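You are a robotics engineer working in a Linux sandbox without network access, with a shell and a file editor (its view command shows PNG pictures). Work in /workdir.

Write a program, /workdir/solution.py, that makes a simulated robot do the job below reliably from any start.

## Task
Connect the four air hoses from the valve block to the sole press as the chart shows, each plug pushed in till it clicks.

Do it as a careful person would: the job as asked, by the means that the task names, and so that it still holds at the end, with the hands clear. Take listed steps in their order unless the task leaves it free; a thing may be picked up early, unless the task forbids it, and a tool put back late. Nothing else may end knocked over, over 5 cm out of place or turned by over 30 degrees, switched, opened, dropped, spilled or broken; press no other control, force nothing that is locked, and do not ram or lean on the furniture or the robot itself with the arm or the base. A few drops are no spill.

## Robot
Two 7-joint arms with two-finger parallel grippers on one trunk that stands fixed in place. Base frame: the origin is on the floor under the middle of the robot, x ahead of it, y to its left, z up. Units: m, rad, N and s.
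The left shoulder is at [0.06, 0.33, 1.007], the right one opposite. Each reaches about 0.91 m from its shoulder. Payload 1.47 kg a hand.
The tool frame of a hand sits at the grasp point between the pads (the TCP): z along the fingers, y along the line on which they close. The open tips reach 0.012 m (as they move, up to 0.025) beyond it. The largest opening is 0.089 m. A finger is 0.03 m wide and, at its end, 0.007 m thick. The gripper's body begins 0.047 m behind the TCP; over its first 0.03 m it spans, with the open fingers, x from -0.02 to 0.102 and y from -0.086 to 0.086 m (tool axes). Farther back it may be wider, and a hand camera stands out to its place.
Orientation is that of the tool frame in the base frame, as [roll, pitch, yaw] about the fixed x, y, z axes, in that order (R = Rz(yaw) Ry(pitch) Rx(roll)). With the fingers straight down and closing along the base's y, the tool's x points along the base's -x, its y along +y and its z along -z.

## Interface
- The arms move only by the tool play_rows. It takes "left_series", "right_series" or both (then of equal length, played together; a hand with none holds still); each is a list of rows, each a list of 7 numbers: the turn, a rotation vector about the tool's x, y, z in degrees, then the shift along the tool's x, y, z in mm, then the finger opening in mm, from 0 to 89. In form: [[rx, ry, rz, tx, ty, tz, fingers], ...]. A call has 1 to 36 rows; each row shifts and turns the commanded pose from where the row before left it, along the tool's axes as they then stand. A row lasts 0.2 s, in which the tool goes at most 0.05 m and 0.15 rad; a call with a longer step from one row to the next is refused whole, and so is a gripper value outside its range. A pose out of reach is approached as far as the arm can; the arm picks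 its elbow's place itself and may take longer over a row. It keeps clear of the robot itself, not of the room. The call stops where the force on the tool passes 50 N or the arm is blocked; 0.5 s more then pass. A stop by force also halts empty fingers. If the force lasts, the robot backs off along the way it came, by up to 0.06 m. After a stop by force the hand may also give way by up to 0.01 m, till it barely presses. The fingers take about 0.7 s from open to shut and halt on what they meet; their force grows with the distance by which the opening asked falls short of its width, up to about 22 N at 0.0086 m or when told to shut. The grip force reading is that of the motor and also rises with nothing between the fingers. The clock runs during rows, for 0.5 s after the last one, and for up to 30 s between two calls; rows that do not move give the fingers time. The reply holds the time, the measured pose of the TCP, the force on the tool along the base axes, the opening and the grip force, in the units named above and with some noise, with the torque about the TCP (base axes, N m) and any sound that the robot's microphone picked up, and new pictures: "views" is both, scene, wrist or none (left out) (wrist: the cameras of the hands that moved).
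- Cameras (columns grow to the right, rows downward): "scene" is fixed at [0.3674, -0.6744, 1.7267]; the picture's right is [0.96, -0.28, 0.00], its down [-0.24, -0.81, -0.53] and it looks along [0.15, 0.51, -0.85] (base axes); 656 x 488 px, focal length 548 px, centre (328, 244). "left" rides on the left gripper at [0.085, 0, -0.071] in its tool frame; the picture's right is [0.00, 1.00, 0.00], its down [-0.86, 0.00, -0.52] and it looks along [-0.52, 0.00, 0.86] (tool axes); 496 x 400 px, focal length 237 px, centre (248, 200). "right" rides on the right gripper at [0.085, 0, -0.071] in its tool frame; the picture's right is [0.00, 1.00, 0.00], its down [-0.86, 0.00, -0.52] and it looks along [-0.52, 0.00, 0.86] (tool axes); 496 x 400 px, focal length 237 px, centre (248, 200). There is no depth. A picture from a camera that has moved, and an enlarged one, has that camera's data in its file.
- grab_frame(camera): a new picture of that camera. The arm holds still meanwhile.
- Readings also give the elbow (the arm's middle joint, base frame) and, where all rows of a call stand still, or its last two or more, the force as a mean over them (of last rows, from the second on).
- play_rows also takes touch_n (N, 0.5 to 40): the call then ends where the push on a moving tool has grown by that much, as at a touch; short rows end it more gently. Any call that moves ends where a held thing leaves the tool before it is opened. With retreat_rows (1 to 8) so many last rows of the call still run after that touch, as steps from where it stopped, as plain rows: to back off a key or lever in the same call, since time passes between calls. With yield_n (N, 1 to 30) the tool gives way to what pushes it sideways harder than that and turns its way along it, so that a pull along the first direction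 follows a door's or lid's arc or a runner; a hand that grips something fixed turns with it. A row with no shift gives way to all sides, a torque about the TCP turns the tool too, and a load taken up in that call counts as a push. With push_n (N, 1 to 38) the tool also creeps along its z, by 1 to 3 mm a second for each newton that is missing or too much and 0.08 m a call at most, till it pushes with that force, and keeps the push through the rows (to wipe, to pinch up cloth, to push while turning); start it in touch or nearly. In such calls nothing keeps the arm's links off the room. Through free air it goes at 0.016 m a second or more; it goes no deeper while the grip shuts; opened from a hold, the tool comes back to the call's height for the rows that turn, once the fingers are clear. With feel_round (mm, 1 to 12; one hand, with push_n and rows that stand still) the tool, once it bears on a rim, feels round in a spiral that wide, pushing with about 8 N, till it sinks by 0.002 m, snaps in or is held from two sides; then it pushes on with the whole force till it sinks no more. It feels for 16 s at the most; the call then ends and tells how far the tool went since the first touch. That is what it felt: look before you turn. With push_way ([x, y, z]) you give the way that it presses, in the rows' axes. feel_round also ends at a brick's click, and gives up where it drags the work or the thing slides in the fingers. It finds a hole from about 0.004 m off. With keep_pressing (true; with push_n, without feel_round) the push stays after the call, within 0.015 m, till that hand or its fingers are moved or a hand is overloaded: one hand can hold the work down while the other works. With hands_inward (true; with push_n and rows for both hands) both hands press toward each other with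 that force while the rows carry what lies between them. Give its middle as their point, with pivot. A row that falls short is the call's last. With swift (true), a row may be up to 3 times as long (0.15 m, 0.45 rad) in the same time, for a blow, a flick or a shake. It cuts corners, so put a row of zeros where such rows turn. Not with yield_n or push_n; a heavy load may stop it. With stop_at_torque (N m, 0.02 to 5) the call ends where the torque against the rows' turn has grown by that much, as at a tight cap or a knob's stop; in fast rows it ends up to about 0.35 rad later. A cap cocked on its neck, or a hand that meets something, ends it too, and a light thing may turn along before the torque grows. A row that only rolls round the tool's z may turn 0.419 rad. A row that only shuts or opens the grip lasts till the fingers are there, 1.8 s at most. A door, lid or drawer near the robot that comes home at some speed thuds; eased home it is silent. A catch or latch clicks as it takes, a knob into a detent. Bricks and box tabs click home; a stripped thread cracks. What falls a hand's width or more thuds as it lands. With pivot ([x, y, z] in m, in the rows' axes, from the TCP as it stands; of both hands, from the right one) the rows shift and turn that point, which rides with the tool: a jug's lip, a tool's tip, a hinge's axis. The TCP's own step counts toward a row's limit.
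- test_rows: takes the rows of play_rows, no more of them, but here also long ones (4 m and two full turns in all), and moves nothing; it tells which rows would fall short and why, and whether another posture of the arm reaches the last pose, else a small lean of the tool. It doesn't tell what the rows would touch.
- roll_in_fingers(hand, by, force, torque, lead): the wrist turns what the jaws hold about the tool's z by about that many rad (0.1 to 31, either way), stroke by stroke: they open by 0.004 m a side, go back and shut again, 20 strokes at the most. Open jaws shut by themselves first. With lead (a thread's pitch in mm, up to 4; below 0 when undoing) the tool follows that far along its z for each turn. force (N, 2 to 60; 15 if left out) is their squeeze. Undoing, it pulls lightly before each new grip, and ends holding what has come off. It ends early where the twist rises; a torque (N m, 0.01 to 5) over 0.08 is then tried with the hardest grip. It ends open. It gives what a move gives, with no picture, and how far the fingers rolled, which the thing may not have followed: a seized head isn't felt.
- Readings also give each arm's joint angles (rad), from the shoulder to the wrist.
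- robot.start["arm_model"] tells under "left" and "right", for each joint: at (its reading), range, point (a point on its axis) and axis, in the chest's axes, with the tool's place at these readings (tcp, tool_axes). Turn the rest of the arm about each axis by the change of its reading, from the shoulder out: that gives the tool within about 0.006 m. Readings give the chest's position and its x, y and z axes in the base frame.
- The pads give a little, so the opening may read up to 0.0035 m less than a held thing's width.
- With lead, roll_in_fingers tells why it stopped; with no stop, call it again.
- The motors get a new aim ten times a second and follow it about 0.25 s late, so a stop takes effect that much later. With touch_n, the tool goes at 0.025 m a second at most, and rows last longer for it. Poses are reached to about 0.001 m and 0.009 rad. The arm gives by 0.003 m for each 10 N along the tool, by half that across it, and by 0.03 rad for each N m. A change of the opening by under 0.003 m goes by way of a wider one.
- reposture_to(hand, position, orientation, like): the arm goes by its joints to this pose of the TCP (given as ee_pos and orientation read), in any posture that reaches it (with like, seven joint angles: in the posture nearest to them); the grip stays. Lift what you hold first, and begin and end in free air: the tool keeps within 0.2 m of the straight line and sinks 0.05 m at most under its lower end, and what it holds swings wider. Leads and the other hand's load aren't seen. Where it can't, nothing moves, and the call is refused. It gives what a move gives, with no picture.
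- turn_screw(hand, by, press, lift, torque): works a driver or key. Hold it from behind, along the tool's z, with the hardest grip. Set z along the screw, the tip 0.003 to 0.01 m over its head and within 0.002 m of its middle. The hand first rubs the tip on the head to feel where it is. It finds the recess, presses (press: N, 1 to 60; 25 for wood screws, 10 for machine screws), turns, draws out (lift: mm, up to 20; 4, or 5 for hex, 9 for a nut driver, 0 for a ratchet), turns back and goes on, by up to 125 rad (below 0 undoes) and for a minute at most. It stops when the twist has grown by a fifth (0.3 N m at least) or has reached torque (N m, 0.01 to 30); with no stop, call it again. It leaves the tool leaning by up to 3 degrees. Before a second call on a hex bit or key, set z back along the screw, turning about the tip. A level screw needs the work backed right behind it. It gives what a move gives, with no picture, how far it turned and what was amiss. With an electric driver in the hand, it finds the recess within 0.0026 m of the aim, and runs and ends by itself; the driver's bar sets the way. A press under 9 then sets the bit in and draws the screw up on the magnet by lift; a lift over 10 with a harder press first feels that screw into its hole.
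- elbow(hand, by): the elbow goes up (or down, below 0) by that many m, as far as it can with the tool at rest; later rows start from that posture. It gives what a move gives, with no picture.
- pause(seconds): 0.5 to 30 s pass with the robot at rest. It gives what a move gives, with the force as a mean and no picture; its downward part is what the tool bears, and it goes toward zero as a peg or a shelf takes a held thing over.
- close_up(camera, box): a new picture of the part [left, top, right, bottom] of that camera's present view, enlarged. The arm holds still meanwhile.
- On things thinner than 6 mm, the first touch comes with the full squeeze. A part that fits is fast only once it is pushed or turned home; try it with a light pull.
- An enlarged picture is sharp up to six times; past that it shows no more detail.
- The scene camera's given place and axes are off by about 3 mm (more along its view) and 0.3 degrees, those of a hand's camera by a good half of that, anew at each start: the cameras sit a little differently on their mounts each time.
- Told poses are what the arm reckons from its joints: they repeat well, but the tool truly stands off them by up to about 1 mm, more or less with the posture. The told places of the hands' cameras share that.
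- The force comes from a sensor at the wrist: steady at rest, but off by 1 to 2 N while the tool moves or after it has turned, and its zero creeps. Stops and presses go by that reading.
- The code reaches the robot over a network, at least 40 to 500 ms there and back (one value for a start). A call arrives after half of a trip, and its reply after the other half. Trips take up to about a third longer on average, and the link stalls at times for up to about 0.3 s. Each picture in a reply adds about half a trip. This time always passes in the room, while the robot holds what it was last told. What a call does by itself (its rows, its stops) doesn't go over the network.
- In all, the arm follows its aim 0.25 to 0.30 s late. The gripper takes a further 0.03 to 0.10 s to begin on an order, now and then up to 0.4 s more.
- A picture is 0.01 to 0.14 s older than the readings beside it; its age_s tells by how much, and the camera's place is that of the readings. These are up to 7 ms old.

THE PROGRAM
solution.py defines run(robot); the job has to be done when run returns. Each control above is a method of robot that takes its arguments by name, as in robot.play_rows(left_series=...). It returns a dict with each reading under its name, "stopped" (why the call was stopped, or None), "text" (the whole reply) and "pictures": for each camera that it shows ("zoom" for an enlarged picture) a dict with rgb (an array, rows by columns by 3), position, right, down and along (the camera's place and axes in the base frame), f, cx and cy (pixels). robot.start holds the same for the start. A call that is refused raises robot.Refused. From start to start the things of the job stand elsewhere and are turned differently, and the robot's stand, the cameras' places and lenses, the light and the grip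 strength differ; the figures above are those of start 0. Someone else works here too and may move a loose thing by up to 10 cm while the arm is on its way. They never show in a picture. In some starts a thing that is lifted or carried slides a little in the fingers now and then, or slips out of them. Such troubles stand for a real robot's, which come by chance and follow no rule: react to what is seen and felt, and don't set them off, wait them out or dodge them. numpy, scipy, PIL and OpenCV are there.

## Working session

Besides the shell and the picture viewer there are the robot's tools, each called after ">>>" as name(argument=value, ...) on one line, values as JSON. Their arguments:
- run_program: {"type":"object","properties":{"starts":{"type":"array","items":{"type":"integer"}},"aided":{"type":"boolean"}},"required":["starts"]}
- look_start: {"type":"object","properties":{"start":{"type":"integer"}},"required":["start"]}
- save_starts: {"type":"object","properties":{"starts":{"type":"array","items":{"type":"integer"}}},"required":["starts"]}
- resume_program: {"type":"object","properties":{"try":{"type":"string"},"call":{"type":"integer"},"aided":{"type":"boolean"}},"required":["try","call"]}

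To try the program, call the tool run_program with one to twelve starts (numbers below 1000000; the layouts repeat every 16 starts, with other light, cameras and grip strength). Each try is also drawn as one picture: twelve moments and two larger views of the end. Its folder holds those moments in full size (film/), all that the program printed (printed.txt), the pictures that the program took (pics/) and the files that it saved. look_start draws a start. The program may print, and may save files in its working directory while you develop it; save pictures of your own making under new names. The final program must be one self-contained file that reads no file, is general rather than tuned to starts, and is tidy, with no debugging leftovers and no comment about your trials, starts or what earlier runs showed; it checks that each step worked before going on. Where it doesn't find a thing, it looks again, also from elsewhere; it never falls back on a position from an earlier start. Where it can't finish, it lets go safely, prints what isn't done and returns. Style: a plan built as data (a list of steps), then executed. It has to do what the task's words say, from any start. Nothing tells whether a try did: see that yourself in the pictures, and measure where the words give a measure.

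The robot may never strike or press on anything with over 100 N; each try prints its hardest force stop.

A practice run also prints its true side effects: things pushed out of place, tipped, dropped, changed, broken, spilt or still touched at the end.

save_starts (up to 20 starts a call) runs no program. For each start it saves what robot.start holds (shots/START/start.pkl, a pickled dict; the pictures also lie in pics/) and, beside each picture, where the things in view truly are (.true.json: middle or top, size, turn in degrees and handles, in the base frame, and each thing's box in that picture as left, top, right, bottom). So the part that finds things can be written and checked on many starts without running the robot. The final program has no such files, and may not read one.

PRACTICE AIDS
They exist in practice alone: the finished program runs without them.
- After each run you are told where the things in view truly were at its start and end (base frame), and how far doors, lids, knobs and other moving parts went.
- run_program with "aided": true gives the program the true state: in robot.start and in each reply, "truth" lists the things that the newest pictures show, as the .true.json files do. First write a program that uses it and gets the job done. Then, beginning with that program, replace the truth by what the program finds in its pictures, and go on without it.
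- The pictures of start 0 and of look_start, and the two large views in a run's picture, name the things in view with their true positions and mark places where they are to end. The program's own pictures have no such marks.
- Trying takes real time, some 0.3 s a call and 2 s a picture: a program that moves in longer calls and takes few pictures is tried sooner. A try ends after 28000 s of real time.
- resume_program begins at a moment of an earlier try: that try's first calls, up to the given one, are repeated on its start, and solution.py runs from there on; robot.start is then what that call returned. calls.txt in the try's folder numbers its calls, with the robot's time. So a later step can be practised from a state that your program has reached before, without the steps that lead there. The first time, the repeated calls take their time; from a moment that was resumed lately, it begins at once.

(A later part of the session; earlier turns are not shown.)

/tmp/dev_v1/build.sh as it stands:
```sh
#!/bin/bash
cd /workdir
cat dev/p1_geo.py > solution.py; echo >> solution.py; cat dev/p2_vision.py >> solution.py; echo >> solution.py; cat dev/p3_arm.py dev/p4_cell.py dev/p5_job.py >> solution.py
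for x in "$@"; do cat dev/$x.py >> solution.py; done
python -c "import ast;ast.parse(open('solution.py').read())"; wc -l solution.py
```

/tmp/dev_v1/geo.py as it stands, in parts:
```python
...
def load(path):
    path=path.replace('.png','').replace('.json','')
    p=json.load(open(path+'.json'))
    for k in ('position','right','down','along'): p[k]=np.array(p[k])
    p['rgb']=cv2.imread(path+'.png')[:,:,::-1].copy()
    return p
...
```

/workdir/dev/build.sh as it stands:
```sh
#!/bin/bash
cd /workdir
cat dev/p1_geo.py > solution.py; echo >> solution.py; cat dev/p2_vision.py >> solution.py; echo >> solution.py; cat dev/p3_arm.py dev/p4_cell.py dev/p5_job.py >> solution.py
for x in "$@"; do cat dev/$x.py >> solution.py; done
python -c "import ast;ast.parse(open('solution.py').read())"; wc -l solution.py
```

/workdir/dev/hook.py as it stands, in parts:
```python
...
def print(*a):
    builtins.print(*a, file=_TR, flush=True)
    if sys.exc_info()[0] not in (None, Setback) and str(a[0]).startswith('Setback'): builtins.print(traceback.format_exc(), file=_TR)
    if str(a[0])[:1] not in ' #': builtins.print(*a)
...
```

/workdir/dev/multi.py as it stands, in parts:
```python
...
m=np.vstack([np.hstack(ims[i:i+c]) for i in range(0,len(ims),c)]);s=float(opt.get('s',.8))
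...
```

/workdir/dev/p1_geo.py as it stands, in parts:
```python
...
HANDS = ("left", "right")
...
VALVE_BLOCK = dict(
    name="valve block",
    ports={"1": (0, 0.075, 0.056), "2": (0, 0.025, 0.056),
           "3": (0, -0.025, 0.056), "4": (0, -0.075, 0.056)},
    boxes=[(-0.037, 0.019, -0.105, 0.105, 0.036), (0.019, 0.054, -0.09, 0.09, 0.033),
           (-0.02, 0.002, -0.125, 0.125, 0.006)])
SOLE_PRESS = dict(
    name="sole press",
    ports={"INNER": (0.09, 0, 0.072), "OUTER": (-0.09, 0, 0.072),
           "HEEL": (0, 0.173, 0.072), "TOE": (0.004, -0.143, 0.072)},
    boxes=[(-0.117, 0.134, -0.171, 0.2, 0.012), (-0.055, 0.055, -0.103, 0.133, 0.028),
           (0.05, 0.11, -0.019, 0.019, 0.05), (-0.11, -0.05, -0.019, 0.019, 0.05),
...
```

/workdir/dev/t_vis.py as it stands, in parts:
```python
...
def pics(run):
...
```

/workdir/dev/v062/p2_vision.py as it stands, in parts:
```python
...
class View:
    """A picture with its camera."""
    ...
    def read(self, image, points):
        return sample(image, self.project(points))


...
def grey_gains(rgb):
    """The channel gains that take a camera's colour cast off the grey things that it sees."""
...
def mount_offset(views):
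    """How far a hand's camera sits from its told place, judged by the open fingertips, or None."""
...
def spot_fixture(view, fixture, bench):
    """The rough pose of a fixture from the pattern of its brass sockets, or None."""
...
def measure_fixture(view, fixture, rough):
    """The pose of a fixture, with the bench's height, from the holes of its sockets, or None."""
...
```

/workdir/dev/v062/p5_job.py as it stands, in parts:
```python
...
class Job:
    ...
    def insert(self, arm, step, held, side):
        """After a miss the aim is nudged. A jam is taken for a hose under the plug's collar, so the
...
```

View /workdir/runs/064_start7011/film.png

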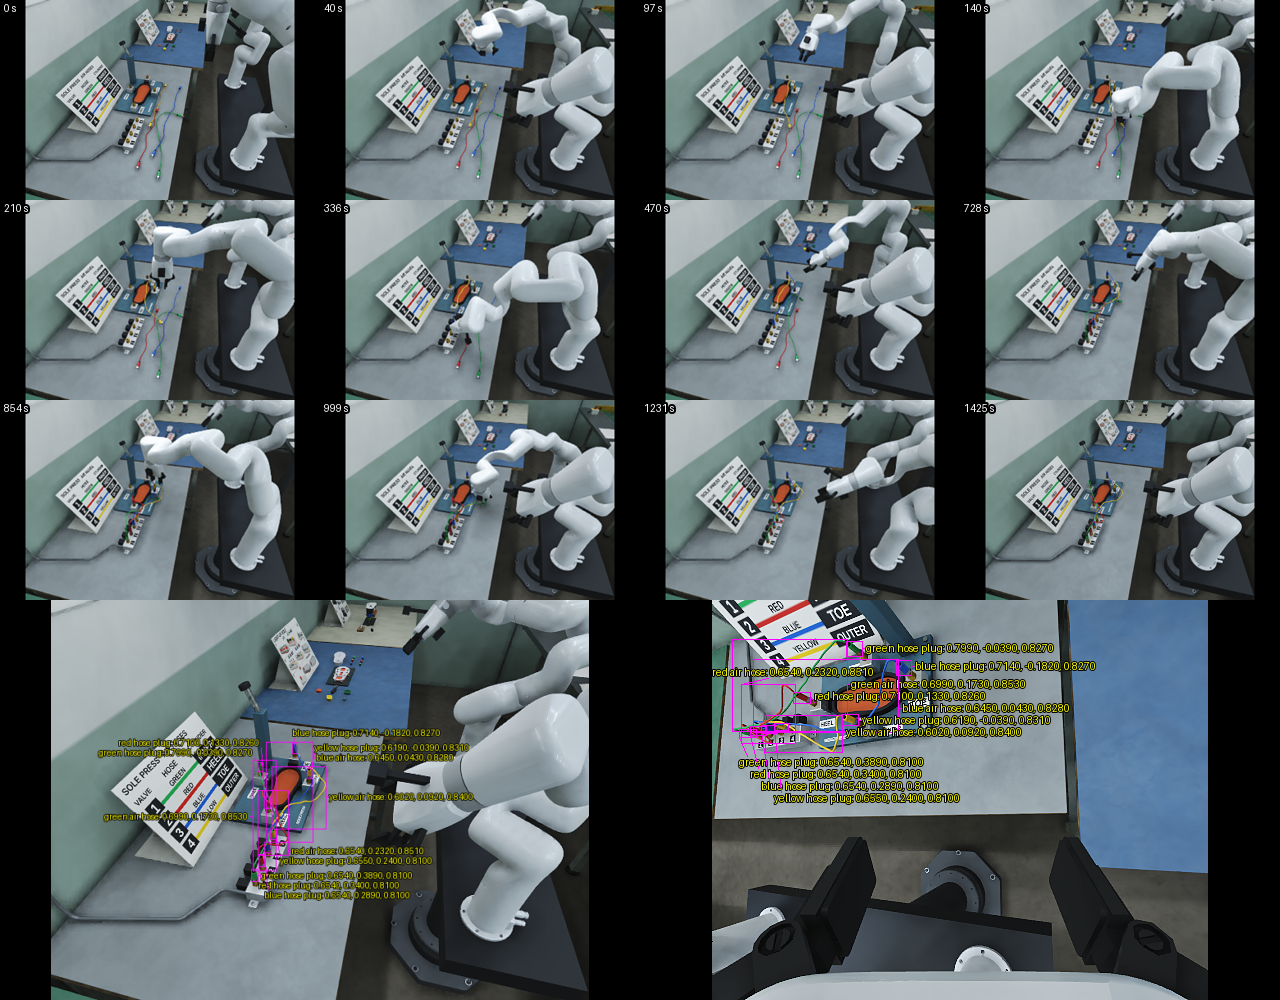

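```bash
cd /workdir/runs/064_start7011 && ls . && ls pics | tail -100 | tr '\n' ' '; echo; tail -190 calls.txt | cut -c1-150
```

```text
calls.txt
film
film.png
pics
printed.txt
solution.py
690_zoom.json 690_zoom.png 691_zoom.json 691_zoom.png 693_zoom.json 693_zoom.png 694_zoom.json 694_zoom.png 695_zoom.json 695_zoom.png 696_zoom.json 696_zoom.png 698_zoom.json 698_zoom.png 699_zoom.json 699_zoom.png 700_zoom.json 700_zoom.png 701_zoom.json 701_zoom.png 726_zoom.json 726_zoom.png 727_zoom.json 727_zoom.png 728_zoom.json 728_zoom.png 729_zoom.json 729_zoom.png 732_zoom.json 732_zoom.png 733_zoom.json 733_zoom.png 734_zoom.json 734_zoom.png 735_zoom.json 735_zoom.png 737_zoom.json 737_zoom.png 738_zoom.json 738_zoom.png 739_zoom.json 739_zoom.png 740_zoom.json 740_zoom.png 742_zoom.json 742_zoom.png 743_zoom.json 743_zoom.png 744_zoom.json 744_zoom.png 745_zoom.json 745_zoom.png 747_zoom.json 747_zoom.png 748_zoom.json 748_zoom.png 749_zoom.json 749_zoom.png 750_zoom.json 750_zoom.png 775_zoom.json 775_zoom.png 776_zoom.json 776_zoom.png 777_zoom.json 777_zoom.png 778_zoom.json 778_zoom.png 781_zoom.json 781_zoom.png 782_zoom.json 782_zoom.png 783_zoom.json 783_zoom.png 784_zoom.json 784_zoom.png 786_zoom.json 786_zoom.png 787_zoom.json 787_zoom.png 788_zoom.json 788_zoom.png 789_zoom.json 789_zoom.png 791_zoom.json 791_zoom.png 792_zoom.json 792_zoom.png 793_zoom.json 793_zoom.png 794_zoom.json 794_zoom.png 796_zoom.json 796_zoom.png 797_zoom.json 797_zoom.png 798_zoom.json 798_zoom.png 799_zoom.json 799_zoom.png 
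543 1082.3 s close_up
544 1082.5 s close_up
545 1082.7 s close_up
546 1088.4 s reposture_to
547 1088.5 s close_up
548 1088.7 s close_up
549 1088.9 s close_up
550 1089.1 s close_up
551 1094.4 s reposture_to
552 1098.7 s reposture_to
553 1098.9 s close_up
554 1099.1 s close_up
555 1099.3 s close_up
556 1099.5 s close_up
557 1101.3 s reposture_to
558 1101.4 s close_up
559 1101.6 s close_up
560 1101.8 s close_up
561 1102.0 s close_up
562 1106.5 s reposture_to
563 1106.7 s close_up
564 1106.9 s close_up
565 1107.0 s close_up
566 1107.3 s close_up
567 1111.9 s reposture_to
568 1112.0 s close_up
569 1112.2 s close_up
570 1112.5 s close_up
571 1112.7 s close_up
572 1117.1 s reposture_to
573 1120.8 s reposture_to
574 1134.2 s play_rows
575 1135.2 s play_rows
576 1136.3 s play_rows
577 1137.4 s play_rows
578 1143.4 s play_rows
579 1144.7 s play_rows
580 1146.2 s play_rows
581 1147.4 s play_rows
582 1148.7 s play_rows
583 1150.0 s play_rows
584 1151.2 s play_rows
585 1152.9 s play_rows
586 1154.8 s play_rows
587 1164.2 s play_rows
588 1166.1 s play_rows
589 1168.8 s reposture_to
590 1173.2 s reposture_to
591 1187.2 s play_rows
592 1188.2 s play_rows
593 1189.3 s play_rows
594 1190.8 s play_rows
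595 1192.0 s play_rows
596 1193.5 s play_rows
597 1194.8 s play_rows
598 1196.0 s play_rows
599 1197.3 s play_rows
600 1198.5 s play_rows
601 1199.8 s play_rows
602 1201.5 s play_rows
603 1202.8 s play_rows
604 1204.0 s play_rows
605 1205.5 s play_rows
606 1214.1 s play_rows
607 1215.9 s play_rows
608 1218.8 s reposture_to
609 1224.3 s reposture_to
610 1224.4 s close_up
611 1224.6 s close_up
612 1224.8 s close_up
613 1225.0 s close_up
614 1231.3 s reposture_to
615 1231.5 s close_up
616 1231.7 s close_up
617 1231.9 s close_up
618 1232.1 s close_up
619 1235.5 s reposture_to
620 1239.8 s reposture_to
621 1239.9 s close_up
622 1240.1 s close_up
623 1240.4 s close_up
624 1240.6 s close_up
625 1242.3 s reposture_to
626 1242.5 s close_up
627 1242.7 s close_up
628 1242.8 s close_up
629 1243.0 s close_up
630 1247.6 s reposture_to
631 1247.7 s close_up
632 1248.0 s close_up
633 1248.2 s close_up
634 1248.3 s close_up
635 1253.0 s reposture_to
636 1253.1 s close_up
637 1253.3 s close_up
638 1253.5 s close_up
639 1253.7 s close_up
640 1258.2 s reposture_to
641 1262.1 s reposture_to
642 1275.3 s play_rows
643 1276.3 s play_rows
644 1277.4 s play_rows
645 1278.9 s play_rows
646 1280.1 s play_rows
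647 1281.6 s play_rows
648 1282.9 s play_rows
649 1284.1 s play_rows
650 1285.4 s play_rows
651 1286.6 s play_rows
652 1287.9 s play_rows
653 1289.5 s play_rows
654 1290.8 s play_rows
655 1292.1 s play_rows
656 1293.5 s play_rows
657 1302.2 s play_rows
658 1304.0 s play_rows
659 1307.0 s reposture_to
660 1312.4 s reposture_to
661 1312.6 s close_up
662 1312.8 s close_up
663 1313.0 s close_up
664 1313.2 s close_up
665 1318.8 s reposture_to
666 1323.1 s reposture_to
667 1323.3 s close_up
668 1323.5 s close_up
669 1323.7 s close_up
670 1323.9 s close_up
671 1325.7 s reposture_to
672 1325.8 s close_up
673 1326.0 s close_up
674 1326.2 s close_up
675 1326.4 s close_up
676 1331.0 s reposture_to
677 1331.1 s close_up
678 1331.3 s close_up
679 1331.5 s close_up
680 1331.7 s close_up
681 1336.4 s reposture_to
682 1336.5 s close_up
683 1336.7 s close_up
684 1336.9 s close_up
685 1337.1 s close_up
686 1341.6 s reposture_to
687 1345.5 s reposture_to
688 1358.8 s play_rows
689 1359.8 s play_rows
690 1360.9 s play_rows
691 1361.9 s play_rows
692 1363.4 s play_rows
693 1364.7 s play_rows
694 1366.1 s play_rows
695 1367.4 s play_rows
696 1368.6 s play_rows
697 1369.9 s play_rows
698 1371.2 s play_rows
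699 1372.4 s play_rows
700 1374.1 s play_rows
701 1375.3 s play_rows
702 1376.8 s play_rows
703 1385.5 s play_rows
704 1387.4 s play_rows
705 1390.2 s reposture_to
706 1395.6 s reposture_to
707 1395.8 s close_up
708 1396.0 s close_up
709 1396.2 s close_up
710 1396.4 s close_up
711 1401.8 s reposture_to
712 1406.1 s reposture_to
713 1406.3 s close_up
714 1406.5 s close_up
715 1406.7 s close_up
716 1406.9 s close_up
717 1408.7 s reposture_to
718 1408.8 s close_up
719 1409.0 s close_up
720 1409.2 s close_up
721 1409.4 s close_up
722 1414.0 s reposture_to
723 1414.1 s close_up
724 1414.3 s close_up
725 1414.5 s close_up
726 1414.7 s close_up
727 1419.4 s reposture_to
728 1419.5 s close_up
729 1419.8 s close_up
730 1420.0 s close_up
731 1420.2 s close_up
732 1424.7 s reposture_to
```

```bash
cd /workdir && cat dev/multi.py; cat dev/hook.py; cat dev/mkfin.py; ls runs/064_start7011/pics | grep png | tr '\n' ' ' | sed 's/_zoom.png//g'
```

```text
"""multi.py RUN:n,n-m RUN:... [cols=4] [s=.8] : montage over several runs"""
import sys,glob
sys.path.insert(0,'/workdir/dev')
from t_vis import *
opt=dict(a.split('=') for a in sys.argv[1:] if '=' in a)
ims=[]
for a in sys.argv[1:]:
    if '=' in a: continue
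    r,sel=a.split(':'); run='/workdir/runs/'+r.replace('_','_start') if 'start' not in r else '/workdir/runs/'+r
    P=pics(run)
    for s in sel.split(','):
        if s.endswith('+'): ns=[min(n for n in P if n>=int(s[:-1]))]
        elif s.endswith('<'): ns=[max(n for n in P if n<=int(s[:-1]))]
        else:
            lo,_,hi=s.partition('-'); ns=[n for n in sorted(P) if int(lo)<=n<=int(hi or lo)]
        for n in ns:
            im=(255*(cv2.imread(P[n])/255.)**float(opt.get('g',.8))).astype(np.uint8); t='%s:%d'%(r.split('_')[1],n)
            cv2.putText(im,t,(4,22),0,.8,(0,0,0),4);cv2.putText(im,t,(4,22),0,.8,(0,255,255),2); ims.append(cv2.resize(im,(496,400)))
c=int(opt.get('cols',4));ims+=[ims[0]*0]*(-len(ims)%c)
m=np.vstack([np.hstack(ims[i:i+c]) for i in range(0,len(ims),c)]);s=float(opt.get('s',.8))
cv2.imwrite('/tmp/m.png',cv2.resize(m,None,fx=s,fy=s,interpolation=cv2.INTER_AREA))


# ======== DEV HOOK
import time, functools, pickle, traceback
np.set_printoptions(precision=4, suppress=True, linewidth=200)
import builtins, sys
_TR = open('trace.txt', 'w')
def print(*a):
    builtins.print(*a, file=_TR, flush=True)
    if sys.exc_info()[0] not in (None, Setback) and str(a[0]).startswith('Setback'): builtins.print(traceback.format_exc(), file=_TR)
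    if str(a[0])[:1] not in ' #': builtins.print(*a)
def _f(x):
    if isinstance(x, Plug): return 'P(%s z=%s room %.3f)' % (x.place, x.axes[:, 2].round(3), x.room)
    if isinstance(x, Pose): return 'P(%s z=%s)' % (x.place, x.axes[:, 2].round(3))
    if isinstance(x, Route): return 'R(%s c%.1f l%d s%d)' % (x.arm.name, x.cost, round(np.degrees(x.lean or 0)), round(np.degrees(x.side or 0)))
    if isinstance(x, Arm): return x.name
    if isinstance(x, View): return 'view'
    if isinstance(x, (list, tuple)): return '[' + ', '.join(_f(y) for y in x[:4]) + ']'
    if isinstance(x, (float, np.floating)): return '%.4f' % x
    return str(x)
class _Link:
    n = 0; clock = 0; detail = False
    def __init__(s, r): s.r = r; s.start = r.start; s.Refused = r.Refused
    def __getattr__(s, k):
        def call(**a):
            _Link.n += 1
            try: r = getattr(s.r, k)(**a)
            except s.Refused as e: _Link.n -= 1; print('   #%d REFUSED' % _Link.n, k, e); raise
            _Link.clock = r.get('clock', _Link.clock)
            if r.get('stopped') or r.get('heard') or 'short' in r['text']:
                print('   #%d' % _Link.n, k, r.get('stopped'), 'HEARD %s' % r['heard'] if r.get('heard') else '', [l for l in r['text'].split('\n') if 'short' in l])
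            return r
        return call
def _trace(owner, name, args=()):
    f = getattr(owner, name) if owner else globals()[name]
    @functools.wraps(f)
    def g(*a, **k):
        r = f(*a, **k)
        print('  #%d t=%.0f' % (_Link.n, _Link.clock), name, *[_f(a[i]) for i in args], '->', _f(r)); return r
    setattr(owner, name, g) if owner else globals().__setitem__(name, g)
for _n, _a in dict(survey=(), find_fixture=(), find_plugs=(1,), measure_plug=(2,), push_home=(), lay_down=(), draw_out=(), measure_held=(), line_up=(), push=(), lay_aside=(), rake=(), tow=(), unhook=(), plug_in=(), inspect=(), press_again=(1,)).items():
    if hasattr(Job, _n): _trace(Job, _n, _a)
_trace(Bench, 'best_routes'); _trace(Bench, 'returns'); _trace(None, 'collar_gap', (1,)); _trace(None, 'mount_offset'); _trace(Bench, 'removals'); _trace(Bench, 'rests'); _trace(Bench, 'strokes')
_LOG = []
_fs = fit_shape
def fit_shape(views, colour, *a):
    r = _fs(views, colour, *a); _S.append(round(float(r[1]), 2))
    if colour == 'brass': print('     socket', r[0].place, _S.pop()); _LOG.append(('socket', _Link.n, a[1], r[0], views[-1].eye, views[-1].axes))
    return r
_S = []
_fp = fit_plug
def fit_plug(view, colour, guess, *a, **k):
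    _S.clear(); r = _fp(view, colour, guess, *a, **k); print('     supports', _S); _LOG.append(('plug', _Link.n, guess, r, view.eye, view.axes, colour, a, k)); return r
_mv = Arm.move
def _move(s, *g, **k):
    r = _mv(s, *g, **k)
    if _Link.detail:
        print('      aim-pose', ((s.aim.place - s.pose.place) * 1000).round(1), 'pos', s.pose.place, 'F', s.force, 'w', s.reading('grip_width'), s.reading('grip_force'))
        _LOG.append(('move', _Link.n, s.name, tuple(s.aim), tuple(s.pose), s.joints, s.force, s.reading('torque')))
    return r
Arm.move = _move
_gr = Arm.grip
def _grip(s, o):
    _gr(s, o)
    if o < .05: print('   #%d grip' % _Link.n, s.name, o, s.pose.place, 'w', s.reading('grip_width'), s.reading('grip_force'), 'q', s.joints.round(2))
Arm.grip = _grip
_pu = Job.push
def _push(s, *a):
    _Link.detail = True; _LOG.append(('push', _Link.n))
    try: return _pu(s, *a)
    finally: _Link.detail = False
Job.push = _push
_co = Job.connect
def _connect(s, step, *a):
    print('#%d t=%.0f STEP' % (_Link.n, _Link.clock), tuple(step))
    _LOG.append(('state', _Link.n, [tuple(p) for _, p in s.bench.fixtures], dict(s.bench.plugged), [(a.gains, a.offset) for a in s.arms], tuple(step)))
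    return _co(s, step, *a)
Job.connect = _connect
_run = run
def run(robot):
    t = time.time()
    try: _run(_Link(robot))
    finally:
        print('calls', _Link.n, 'clock', _Link.clock, 'real %.0f' % (time.time() - t))
        pickle.dump([[tuple(y)[:2] if isinstance(y, (Pose, Plug)) else y for y in x] for x in _LOG], open('log.pkl', 'wb'))
"""mkfin.py RUN : res.py that inspects and re-presses at the end of that try"""
import sys,pickle,subprocess
r=sys.argv[1]; L=pickle.load(open(f'/workdir/runs/{r}/log.pkl','rb'))
subprocess.run(['python','/workdir/dev/mkres.py',r,str([e[1] for e in L if e[0]=='state'][-1])])
s=open('/workdir/dev/res.py').read()
s=s.replace("    print('left'","    job.bench.plugged = {s[1]: s[0] for s in _D['steps']}\n    print('left'").replace('TRIES = (6,)','')
open('/workdir/dev/res.py','w').write(s)
000_left.png 000_right.png 000_scene.png 005_left.png 007_left.png 010_right.png 012_right.png 014 018 022 025 026 027 028 029 033 035 045 050 052 076 077 079 081 082 084 088 090 107 109 112 113 114 117 120 140 142 147 149 158 163 165 185 186 187 188 189 192 195 202 207 209 230 233 235 244 248 251 270 272 274 276 278 281 283 285 286 288 290 292 294 297 299 301 304 307 309 318 322 324 347 350 352 359 364 366 391 392 393 394 397 399 408 412 414 433 434 437 441 444 448 450 458 475 476 478 482 484 488 489 490 491 493 498 500 505 507 511 513 518 520 523 525 527 545 547 551 553 562 566 568 594 595 596 597 599 600 601 602 604 605 606 607 610 611 612 613 615 616 617 618 621 622 623 624 626 627 628 629 671 672 673 674 677 678 679 680 683 684 685 686 688 689 690 691 693 694 695 696 698 699 700 701 726 727 728 729 732 733 734 735 737 738 739 740 742 743 744 745 747 748 749 750 775 776 777 778 781 782 783 784 786 787 788 789 791 792 793 794 796 797 798 799 
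```

```bash
cd /workdir && python dev/multi.py 064_7011:611,616,622,627,684,689,694,699,782,787,792,797 cols=4 s=.8
```

```text
(no output)
```

View /tmp/m.png

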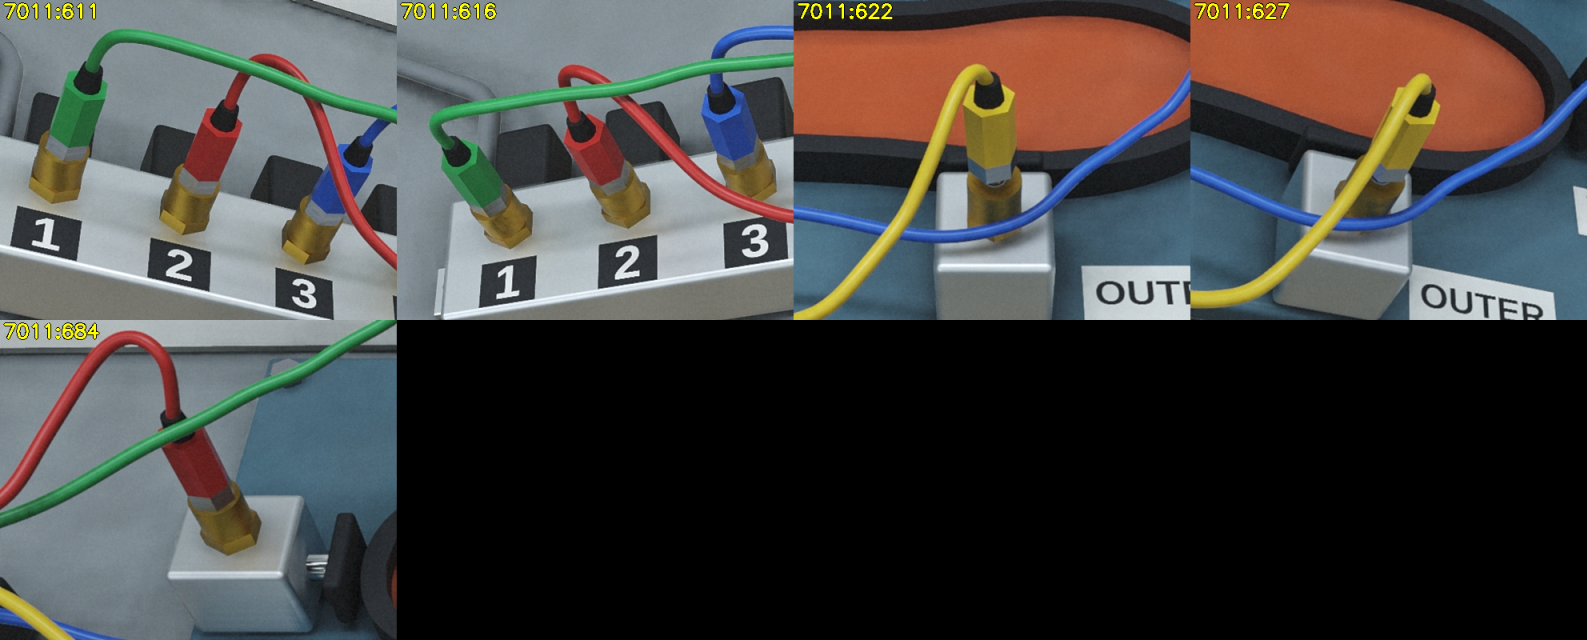

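```bash
cd /workdir && cat dev/mkres.py; sed -n 1,60p dev/t_vis.py; grep -n "" runs/064_start7011/calls.txt | sed -n '1,6p;495,545p'
```

```text
"""mkres.py RUN CALL [port,port..] [tries] : write dev/res.py that goes on from that STEP of that try"""
import sys,pickle,glob,numpy as np
run,call=sys.argv[1],int(sys.argv[2])
log=pickle.load(open(f'/workdir/runs/{run}/log.pkl','rb'));S=[e for e in log if e[0]=='state'];s=[e for e in S if e[1]==call][-1]
n=int(run.split('start')[1]);st=pickle.load(open(f'/workdir/shots/{n}/start.pkl','rb'))
steps=list(dict.fromkeys(e[5] for e in S))
if len(sys.argv)>3: steps=[x for p in sys.argv[3].split(',') for x in steps if x[1]==p]
D=dict(model=st['arm_model'],cams={h:{k:float(st['pictures'][h][k]) for k in('f','cx','cy')} for h in('left','right')},fix=[[np.asarray(x).tolist() for x in p] for p in s[2]],plugged=s[3],cal=[[np.asarray(x).tolist() for x in c] for c in s[4]],steps=steps)
open('/workdir/dev/res.py','w').write('''
_D = %r
TRIES = (%s,)
def _run(robot):
    robot.start = dict(robot.start, arm_model=_D['model'], pictures={h: dict(_D['cams'][h], rgb=np.full((400, 496, 3), 128)) for h in HANDS})
    if 'left_ee_pos' not in robot.start: robot.start = dict(robot.pause(seconds=0.5), arm_model=robot.start['arm_model'], pictures=robot.start['pictures'])
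    job = Job(robot); job.bench = Bench(*(Pose(*map(np.array, p)) for p in _D['fix'])); job.bench.plugged = dict(_D['plugged'])
    for a, c in zip(job.arms, _D['cal']): a.gains, a.offset = map(np.array, c)
    print('left', job.execute([Step(*s) for s in _D['steps']]))
'''%(D,sys.argv[4] if len(sys.argv)>4 else 6))
import sys,glob,pickle,json,time
exec(open('dev/p1_geo.py').read()+open('dev/p2_vision.py').read())
sys.path.insert(0,'dev'); from geo import load
def V(f,off=(0,0,0)):
    p=load(f);return View(p,grey_gains(p['rgb']),off)
def draw(v,pose,outline,scale=2,gamma=.6):
    im=cv2.resize((255*np.clip(v.rgb[:,:,::-1]/255.,0,1)**gamma).astype(np.uint8),None,fx=scale,fy=scale,interpolation=cv2.INTER_CUBIC)
    e=outline(placed(inverse(pose),v.eye))
    for (u,w),t in zip((v.project(placed(pose,e.points))+.5)*scale-.5,e.tinted): cv2.circle(im,(int(round(u)),int(round(w))),1,(255,0,255) if t else (0,255,255),-1)
    return im
def pics(run):
    import os
    run=run if os.path.isdir(run) else glob.glob('/workdir/runs/%s*'%run)[0]
    fs=[f for f in sorted(glob.glob(run+'/pics/*.png'),key=lambda f:int(os.path.basename(f).split('_')[0])) if not os.path.basename(f).startswith('000')]
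    ns=[int(l.split()[0]) for l in open(run+'/calls.txt') if 'grab_frame' in l or 'close_up' in l]
    if '/015_' in run:
        for r in [int(l.split()[0][1:]) for l in open(run+'/printed.txt') if 'REFUSED' in l]: ns=[n+(n>=r) for n in ns]
    if len(fs)<len(ns):
        first=int(open(run+'/calls.txt').read().split('\n')[-2].split()[0])-int([l for l in open(run+'/trace.txt') if l.startswith('calls')][0].split()[1])
        ns=[n-first for n in ns if n>first]
    if len(fs)!=len(ns): print('mismatch',len(fs),len(ns))
    return dict(zip(ns,fs))
if __name__=='__main__':
  for s in list(range(32))+[48,64]:
    out=[]
    for c in('scene','left','right'):
        v=V(f'shots/{s}/pics/000_{c}');r=[spot_fixture(v,F,.74) for F in(VALVE_BLOCK,SOLE_PRESS)];ch=read_chart(v)
        out.append(' '.join('-' if x is None else '%.3f,%.3f'%tuple(x.place[:2]) for x in r)+' '+('-' if ch is None else ''.join(a+b[0]+c[0] for a,b,c in ch)))
    print(s,' | '.join(out))
  P='runs/008_start0/pics/'
  L=[V(P+n) for n in('000_left','002_left','015_left')];R=[V(P+n) for n in('000_right','005_right','007_right')]
  ol,orr=mount_offset(L),mount_offset(R);print(ol,orr,mount_offset(L[2:]),mount_offset(R[2:]))
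  print(read_chart(V(P+'018_left')),read_chart(V(P+'019_zoom')))
  for n,o,F in(('016_zoom',ol,VALVE_BLOCK),('015_left',ol,VALVE_BLOCK),('008_zoom',orr,SOLE_PRESS),('007_right',orr,SOLE_PRESS)):
    v=V(P+n,o);r=spot_fixture(V(P+'000_scene'),F,.74);m=measure_fixture(v,F,r);print(n,m.place,heading(m.axes[:,0]),[socket_mouth(v,p,.018)[1].round(2) for p in placed(m,list(F['ports'].values()))])
  for n,o in(('002_left',ol),('005_right',orr)):
    v=V(P+n,o)
    for c in COLOURS: print(n,c,[(p.place.round(3).tolist(),int(np.degrees(heading(p.axes[:,2])))) for p in spot_plugs(v,c,.747)])
1:1 3.4 s reposture_to
2:2 6.1 s reposture_to
3:3 8.2 s reposture_to
4:4 8.3 s grab_frame
5:5 10.4 s reposture_to
6:6 10.6 s grab_frame
495:495 985.5 s reposture_to
496:496 990.5 s reposture_to
497:497 992.5 s play_rows
498:498 992.7 s close_up
499:499 994.7 s play_rows
500:500 994.8 s close_up
501:501 996.4 s play_rows
502:502 997.5 s play_rows
503:503 998.6 s play_rows
504:504 999.7 s play_rows
505:505 1003.1 s play_rows
506:506 1004.0 s play_rows
507:507 1005.5 s play_rows
508:508 1005.6 s close_up
509:509 1006.0 s test_rows
510:510 1025.1 s play_rows
511:511 1026.1 s play_rows
512:512 1026.2 s close_up
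513:513 1028.9 s play_rows
514:514 1029.1 s close_up
515:515 1030.6 s play_rows
516:516 1031.7 s play_rows
517:517 1032.7 s play_rows
518:518 1034.0 s play_rows
519:519 1035.4 s play_rows
520:520 1036.7 s play_rows
521:521 1038.0 s play_rows
522:522 1039.2 s play_rows
523:523 1040.5 s play_rows
524:524 1041.7 s play_rows
525:525 1043.0 s play_rows
526:526 1044.2 s play_rows
527:527 1045.5 s play_rows
528:528 1046.8 s play_rows
529:529 1048.0 s play_rows
530:530 1049.7 s play_rows
531:531 1051.2 s play_rows
532:532 1052.6 s play_rows
533:533 1063.0 s play_rows
534:534 1064.7 s play_rows
535:535 1069.3 s reposture_to
536:536 1074.8 s reposture_to
537:537 1075.0 s close_up
538:538 1075.2 s close_up
539:539 1075.4 s close_up
540:540 1075.6 s close_up
541:541 1081.9 s reposture_to
542:542 1082.1 s close_up
543:543 1082.3 s close_up
544:544 1082.5 s close_up
545:545 1082.7 s close_up
```

```bash
cd /workdir && cat > dev/mklog.py <<'E'
"""mklog.py RUN CALL : res.py for a try without the hook, with every plug taken to be in"""
import sys,pickle,os
sys.path.insert(0,'/workdir/dev')
from t_vis import *
run=sys.argv[1];P=pics('/workdir/runs/'+run);n=int(run.split('start')[1])
st=pickle.load(open(f'/workdir/shots/{n}/start.pkl','rb'))
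cal=[];fs=[P[k] for k in sorted(P)]
z=[i for i,f in enumerate(fs) if 'zoom' in f][0]
for h in HANDS:
    g=grey_gains(st['pictures'][h]['rgb']); vs=[View(load(f[:-4]),g) for f in fs[:z] if h in f][:-1]
    o=mount_offset(vs); cal.append((g,np.zeros(3) if o is None else o))
print(cal)
fix=[]
for F in (VALVE_BLOCK,SOLE_PRESS):
    for f in fs[z+len(fix):z+5]:
        p=load(f[:-4]); v=View(p,*cal[0]); r=spot_fixture(v,F,.74)
        if r is None: continue
        v=View(p,*cal[int(r.place[1]<0)]); m=measure_fixture(v,F,r)
        if m: fix.append(m); print(f,m.place); break
steps=[('yellow','4','OUTER'),('yellow','OUTER','4'),('blue','3','TOE'),('blue','TOE','3'),('red','2','HEEL'),('red','HEEL','2'),('green','1','INNER'),('green','INNER','1')]
pickle.dump([['state',0,[tuple(p) for p in fix],{},cal,s] for s in steps],open(f'/workdir/runs/{run}/log.pkl','wb'))
E
ls shots | tr '\n' ' ' | tail -c 200; python dev/multi.py 064_7011:498,500,508,512,514,554,559,564,622,627,632,724 cols=4 s=.8
```

```text
029 5030 5031 5032 5033 5034 5035 5036 5037 5038 5039 5040 5041 5042 5043 5044 5045 5046 5047 5048 5049 5050 5051 5052 5053 5054 5055 5056 5057 5058 56 58 6 61 64 65 67 7 76 78 8 80 9 93 96 99 999998 
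```

>>> save_starts(starts=[7011,7017])

```text
shots/7011: start.pkl, pics/000_scene.true.json, pics/000_right.true.json, pics/000_left.true.json
shots/7017: start.pkl, pics/000_scene.true.json, pics/000_right.true.json, pics/000_left.true.json
```

View /tmp/m.png

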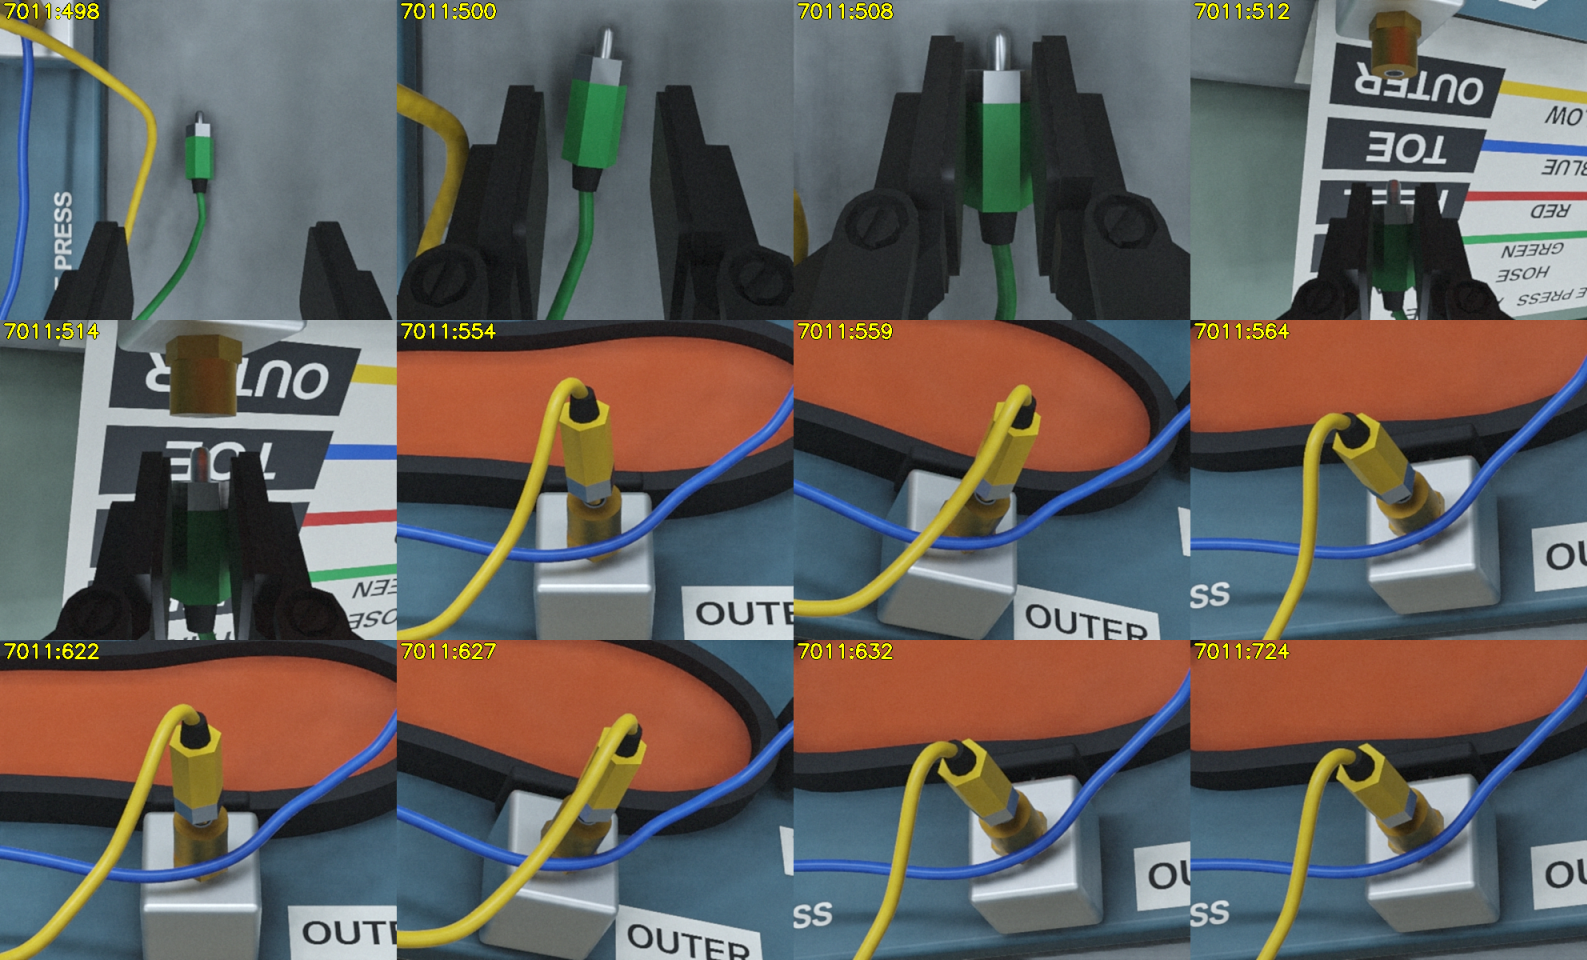

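```bash
cd /workdir && ls dev/mklog.py shots/7011 && python dev/mklog.py 064_start7011 && python dev/mkfin.py 064_start7011 && bash dev/build.sh hook res && tail -8 dev/res.py | cut -c1-220
```

```text
dev/mklog.py

shots/7011:
pics
start.pkl
[(array([1.0764, 0.9848, 0.951 ]), array([-0.003 ,  0.    ,  0.0011])), (array([1.0872, 0.9841, 0.9425]), array([-0.0014,  0.0014, -0.0017]))]
/workdir/runs/064_start7011/pics/014_zoom.png [0.6541 0.3138 0.7414]
/workdir/runs/064_start7011/pics/018_zoom.png [ 0.7108 -0.0406  0.7416]
1858 solution.py

def _run(robot):
    robot.start = dict(robot.start, arm_model=_D['model'], pictures={h: dict(_D['cams'][h], rgb=np.full((400, 496, 3), 128)) for h in HANDS})
    if 'left_ee_pos' not in robot.start: robot.start = dict(robot.pause(seconds=0.5), arm_model=robot.start['arm_model'], pictures=robot.start['pictures'])
    job = Job(robot); job.bench = Bench(*(Pose(*map(np.array, p)) for p in _D['fix'])); job.bench.plugged = dict(_D['plugged'])
    for a, c in zip(job.arms, _D['cal']): a.gains, a.offset = map(np.array, c)
    job.bench.plugged = {s[1]: s[0] for s in _D['steps']}
    print('left', job.execute([Step(*s) for s in _D['steps']]))
```

```bash
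cd /workdir && sed -i 's/^def _run(robot):/TRIES = (3, 6)\ndef _run(robot):/' dev/res.py && bash dev/build.sh hook res
```

```text
1859 solution.py
```

>>> resume_program(try="064_start7011", call=535)

```text
start 7011: the program ran to its end; ended at 1258 s after 104 calls; force stops 0; side effects: none; picture: runs/066_start7011/film.png
truly, at the start (base frame, m): green air hose middle [0.5, 0.262, 0.747]; green hose plug middle [0.458, 0.513, 0.747], turned 1.0 degrees; green hose plug middle [0.411, 0.11, 0.747], turned 83.0 degrees; red air hose middle [0.567, 0.292, 0.743]; red hose plug middle [0.566, 0.49, 0.747], turned -147.0 degrees; red hose plug middle [0.567, 0.094, 0.747], turned -146.0 degrees; blue air hose middle [0.479, 0.117, 0.743]; blue hose plug middle [0.509, 0.412, 0.748], turned -102.0 degrees; blue hose plug middle [0.455, -0.18, 0.747], turned 175.0 degrees; yellow air hose middle [0.574, 0.025, 0.743]; yellow hose plug middle [0.579, 0.233, 0.747], turned -148.0 degrees; yellow hose plug middle [0.569, -0.183, 0.747], turned -157.0 degrees
truly, at the end (base frame, m): green air hose middle [0.699, 0.173, 0.853]; green hose plug middle [0.654, 0.389, 0.81], turned 89.0 degrees; green hose plug middle [0.799, -0.039, 0.827], turned -44.0 degrees; red air hose middle [0.655, 0.231, 0.85]; red hose plug middle [0.654, 0.34, 0.81], turned -41.0 degrees; red hose plug middle [0.71, 0.133, 0.826], turned 171.0 degrees; blue air hose middle [0.644, 0.043, 0.827]; blue hose plug middle [0.654, 0.289, 0.81], turned -41.0 degrees; blue hose plug middle [0.714, -0.182, 0.827], turned -128.0 degrees; yellow air hose middle [0.613, 0.092, 0.831]; yellow hose plug middle [0.654, 0.24, 0.81], turned -92.0 degrees; yellow hose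 plug middle [0.628, -0.037, 0.833], turned -112.0 degrees
left []
calls 100 clock 1257.4 real 187
```

```bash
cd /workdir && grep -v supports runs/066_start7011/trace.txt | cut -c1-190
```

```text
   #0 REFUSED reposture_to it found no way there; nothing moved
   #0 REFUSED reposture_to it found no way there; nothing moved
  #5 t=1075 collar_gap green -> 0.0001
  #5 t=1075 collar_gap red -> -0.0001
  #5 t=1075 collar_gap blue -> 0.0004
  #5 t=1075 collar_gap yellow -> 0.0015
  #10 t=1082 collar_gap green -> -0.0003
  #10 t=1082 collar_gap red -> -0.0003
  #10 t=1082 collar_gap blue -> -0.0002
  #10 t=1082 collar_gap yellow -> 0.0012
  #15 t=1089 collar_gap green -> -0.0001
  #15 t=1089 collar_gap red -> -0.0004
  #15 t=1089 collar_gap blue -> 0.0000
  #15 t=1089 collar_gap yellow -> 0.0016
  #21 t=1099 collar_gap green -> -0.0002
  #21 t=1099 collar_gap yellow -> 0.0075
  #21 t=1099 collar_gap red -> -0.0001
  #21 t=1099 collar_gap blue -> -0.0001
  #26 t=1102 collar_gap green -> -0.0002
  #26 t=1102 collar_gap yellow -> 0.0054
  #26 t=1102 collar_gap red -> -0.0002
  #26 t=1102 collar_gap blue -> -0.0003
  #31 t=1107 collar_gap green -> -0.0000
  #31 t=1107 collar_gap yellow -> 0.0088
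  #31 t=1107 collar_gap red -> -0.0002
  #31 t=1107 collar_gap blue -> -0.0006
  #36 t=1113 collar_gap green -> -0.0003
  #36 t=1113 collar_gap yellow -> nan
  #36 t=1113 collar_gap red -> -0.0000
  #36 t=1113 collar_gap blue -> -0.0001
  #36 t=1113 inspect -> None
  #37 t=1118 returns -> [R(left c0.7 l45 s180), R(right c0.8 l45 s180), R(left c1.5 l45 s160), R(left c1.5 l45 s190)]
   #43 grip left 0 [0.6346 0.2413 0.8218] w 0.0167 21.7 q [-0.12  0.42  0.23  2.07 -2.33  0.19 -0.81]
      aim-pose [-1.5 -2.5 -1.6] pos [0.6346 0.2413 0.8218] F [0.82 3.47 1.5 ] w 0.0167 21.4
      aim-pose [-2.2 -2.2 -4.4] pos [0.6353 0.241  0.8216] F [-1.14  3.13  5.63] w 0.0167 22.3
      aim-pose [-3.7 -2.2 -6.5] pos [0.6355 0.241  0.8215] F [-0.18  3.3   7.79] w 0.0167 21.9
      aim-pose [-4.3 -2.3 -8.5] pos [0.6352 0.2411 0.8213] F [-0.74  3.03 11.79] w 0.0167 21.9
      aim-pose [ -5.3  -2.3 -10.6] pos [0.6351 0.2411 0.8212] F [-0.41  3.35 14.39] w 0.0167 21.9
      aim-pose [-3.3 -3.  -2.1] pos [0.6352 0.2413 0.8217] F [2.32 2.79 2.19] w 0.0167 21.8
  #49 t=1153 push -> False
  #49 t=1153 press_again [yellow, 4, OUTER] -> None
   #50 grip left 0.024 [0.6351 0.2414 0.8218] w 0.0239 0.2 q [-0.12  0.42  0.23  2.07 -2.33  0.2  -0.8 ]
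  #53 t=1169 returns -> [R(right c0.1 l45 s190), R(left c0.1 l45 s190), R(left c0.1 l45 s200), R(right c0.1 l45 s180)]
   #59 grip right 0 [ 0.6007 -0.044   0.843 ] w 0.016 22.0 q [ 0.5   0.42 -0.06  2.   -1.87  0.18 -1.05]
      aim-pose [-0.7 -1.2 -0.5] pos [ 0.6007 -0.044   0.843 ] F [-0.16  1.02 -0.08] w 0.016 21.8
      aim-pose [-1.7 -1.6 -3.5] pos [ 0.6017 -0.0436  0.843 ] F [-1.48  0.    4.08] w 0.016 21.7
      aim-pose [-2.9 -2.4 -5.5] pos [ 0.6019 -0.0435  0.8428] F [-1.08  0.36  6.37] w 0.016 21.4
      aim-pose [-3.7 -2.8 -7.6] pos [ 0.6018 -0.0436  0.8427] F [0.69 1.97 7.38] w 0.016 21.5
      aim-pose [-4.1 -2.7 -9.6] pos [ 0.602  -0.0436  0.8425] F [0.29 1.96 9.78] w 0.016 21.8
      aim-pose [ -5.5  -3.2 -11. ] pos [ 0.603  -0.0431  0.8417] F [ 0.73  0.94 11.95] w 0.016 21.8
      aim-pose [ -6.1  -3.4 -12.8] pos [ 0.6034 -0.0432  0.8413] F [ 1.53  1.91 13.59] w 0.016 21.8
      aim-pose [-3.6 -2.1 -3.5] pos [ 0.6039 -0.0429  0.8416] F [1.34 1.64 3.47] w 0.016 22.0
      aim-pose [-2.4 -1.5 -1.2] pos [ 0.6037 -0.043   0.8418] F [1.39 1.31 1.9 ] w 0.016 21.8
      aim-pose [-1.5 -1.2  0.1] pos [ 0.6036 -0.043   0.8419] F [0.57 0.15 0.89] w 0.016 22.3
  #69 t=1205 push -> False
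  #69 t=1205 press_again [yellow, OUTER, 4] -> None
   #70 play_rows None HEARD pop []
   #70 grip right 0.024 [ 0.6036 -0.0429  0.842 ] w 0.0236 0.4 q [ 0.5   0.43 -0.06  2.   -1.87  0.18 -1.05]
   #73 REFUSED reposture_to it found no way there; nothing moved
   #73 REFUSED reposture_to it found no way there; nothing moved
  #78 t=1225 collar_gap green -> 0.0001
  #78 t=1225 collar_gap red -> -0.0002
  #78 t=1225 collar_gap blue -> 0.0004
  #78 t=1225 collar_gap yellow -> 0.0002
  #84 t=1236 collar_gap green -> -0.0001
  #84 t=1236 collar_gap yellow -> nan
  #84 t=1236 collar_gap red -> 0.0036
  #84 t=1236 collar_gap blue -> -0.0001
  #89 t=1240 collar_gap green -> -0.0002
  #89 t=1240 collar_gap yellow -> nan
  #89 t=1240 collar_gap red -> -0.0004
  #89 t=1240 collar_gap blue -> -0.0003
  #94 t=1246 collar_gap green -> -0.0007
  #94 t=1246 collar_gap yellow -> nan
  #94 t=1246 collar_gap red -> -0.0003
  #94 t=1246 collar_gap blue -> 0.0001
  #99 t=1252 collar_gap green -> -0.0004
  #99 t=1252 collar_gap yellow -> nan
  #99 t=1252 collar_gap red -> -0.0003
  #99 t=1252 collar_gap blue -> -0.0006
  #99 t=1252 inspect -> None
left []
calls 100 clock 1257.4 real 187
```

```bash
cd /workdir && python dev/multi.py 066_7011:19,82,87,92 cols=4 s=.8; grep -h -B0 -A12 "returns ->" runs/061_*/trace.txt runs/058_*/trace.txt | grep -c "press_again"; python - <<'E'
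import glob,re,numpy as np
# force at which the snap came in earlier tries
out=[]
for f in sorted(glob.glob('/workdir/runs/0[56]*/trace.txt')):
    L=open(f).read().split('\n'); r=[]
    for i,l in enumerate(L):
        if 'HEARD snap' in l and 'aim-pose' in L[i-1] and 'aim-pose' in L[i+1]:
            g=lambda s: float(re.search(r'F \[(.*?)\]',s).group(1).split()[2])
            r.append(max(g(L[i-1]),g(L[i+1])))
    out+=r
print(len(out),np.percentile(out,[5,25,50,75,90,95,99,100]))
E
```

```text
5
383 [ 9.935  10.73   11.27   11.77   12.158  12.599  14.1536 18.42  ]
```

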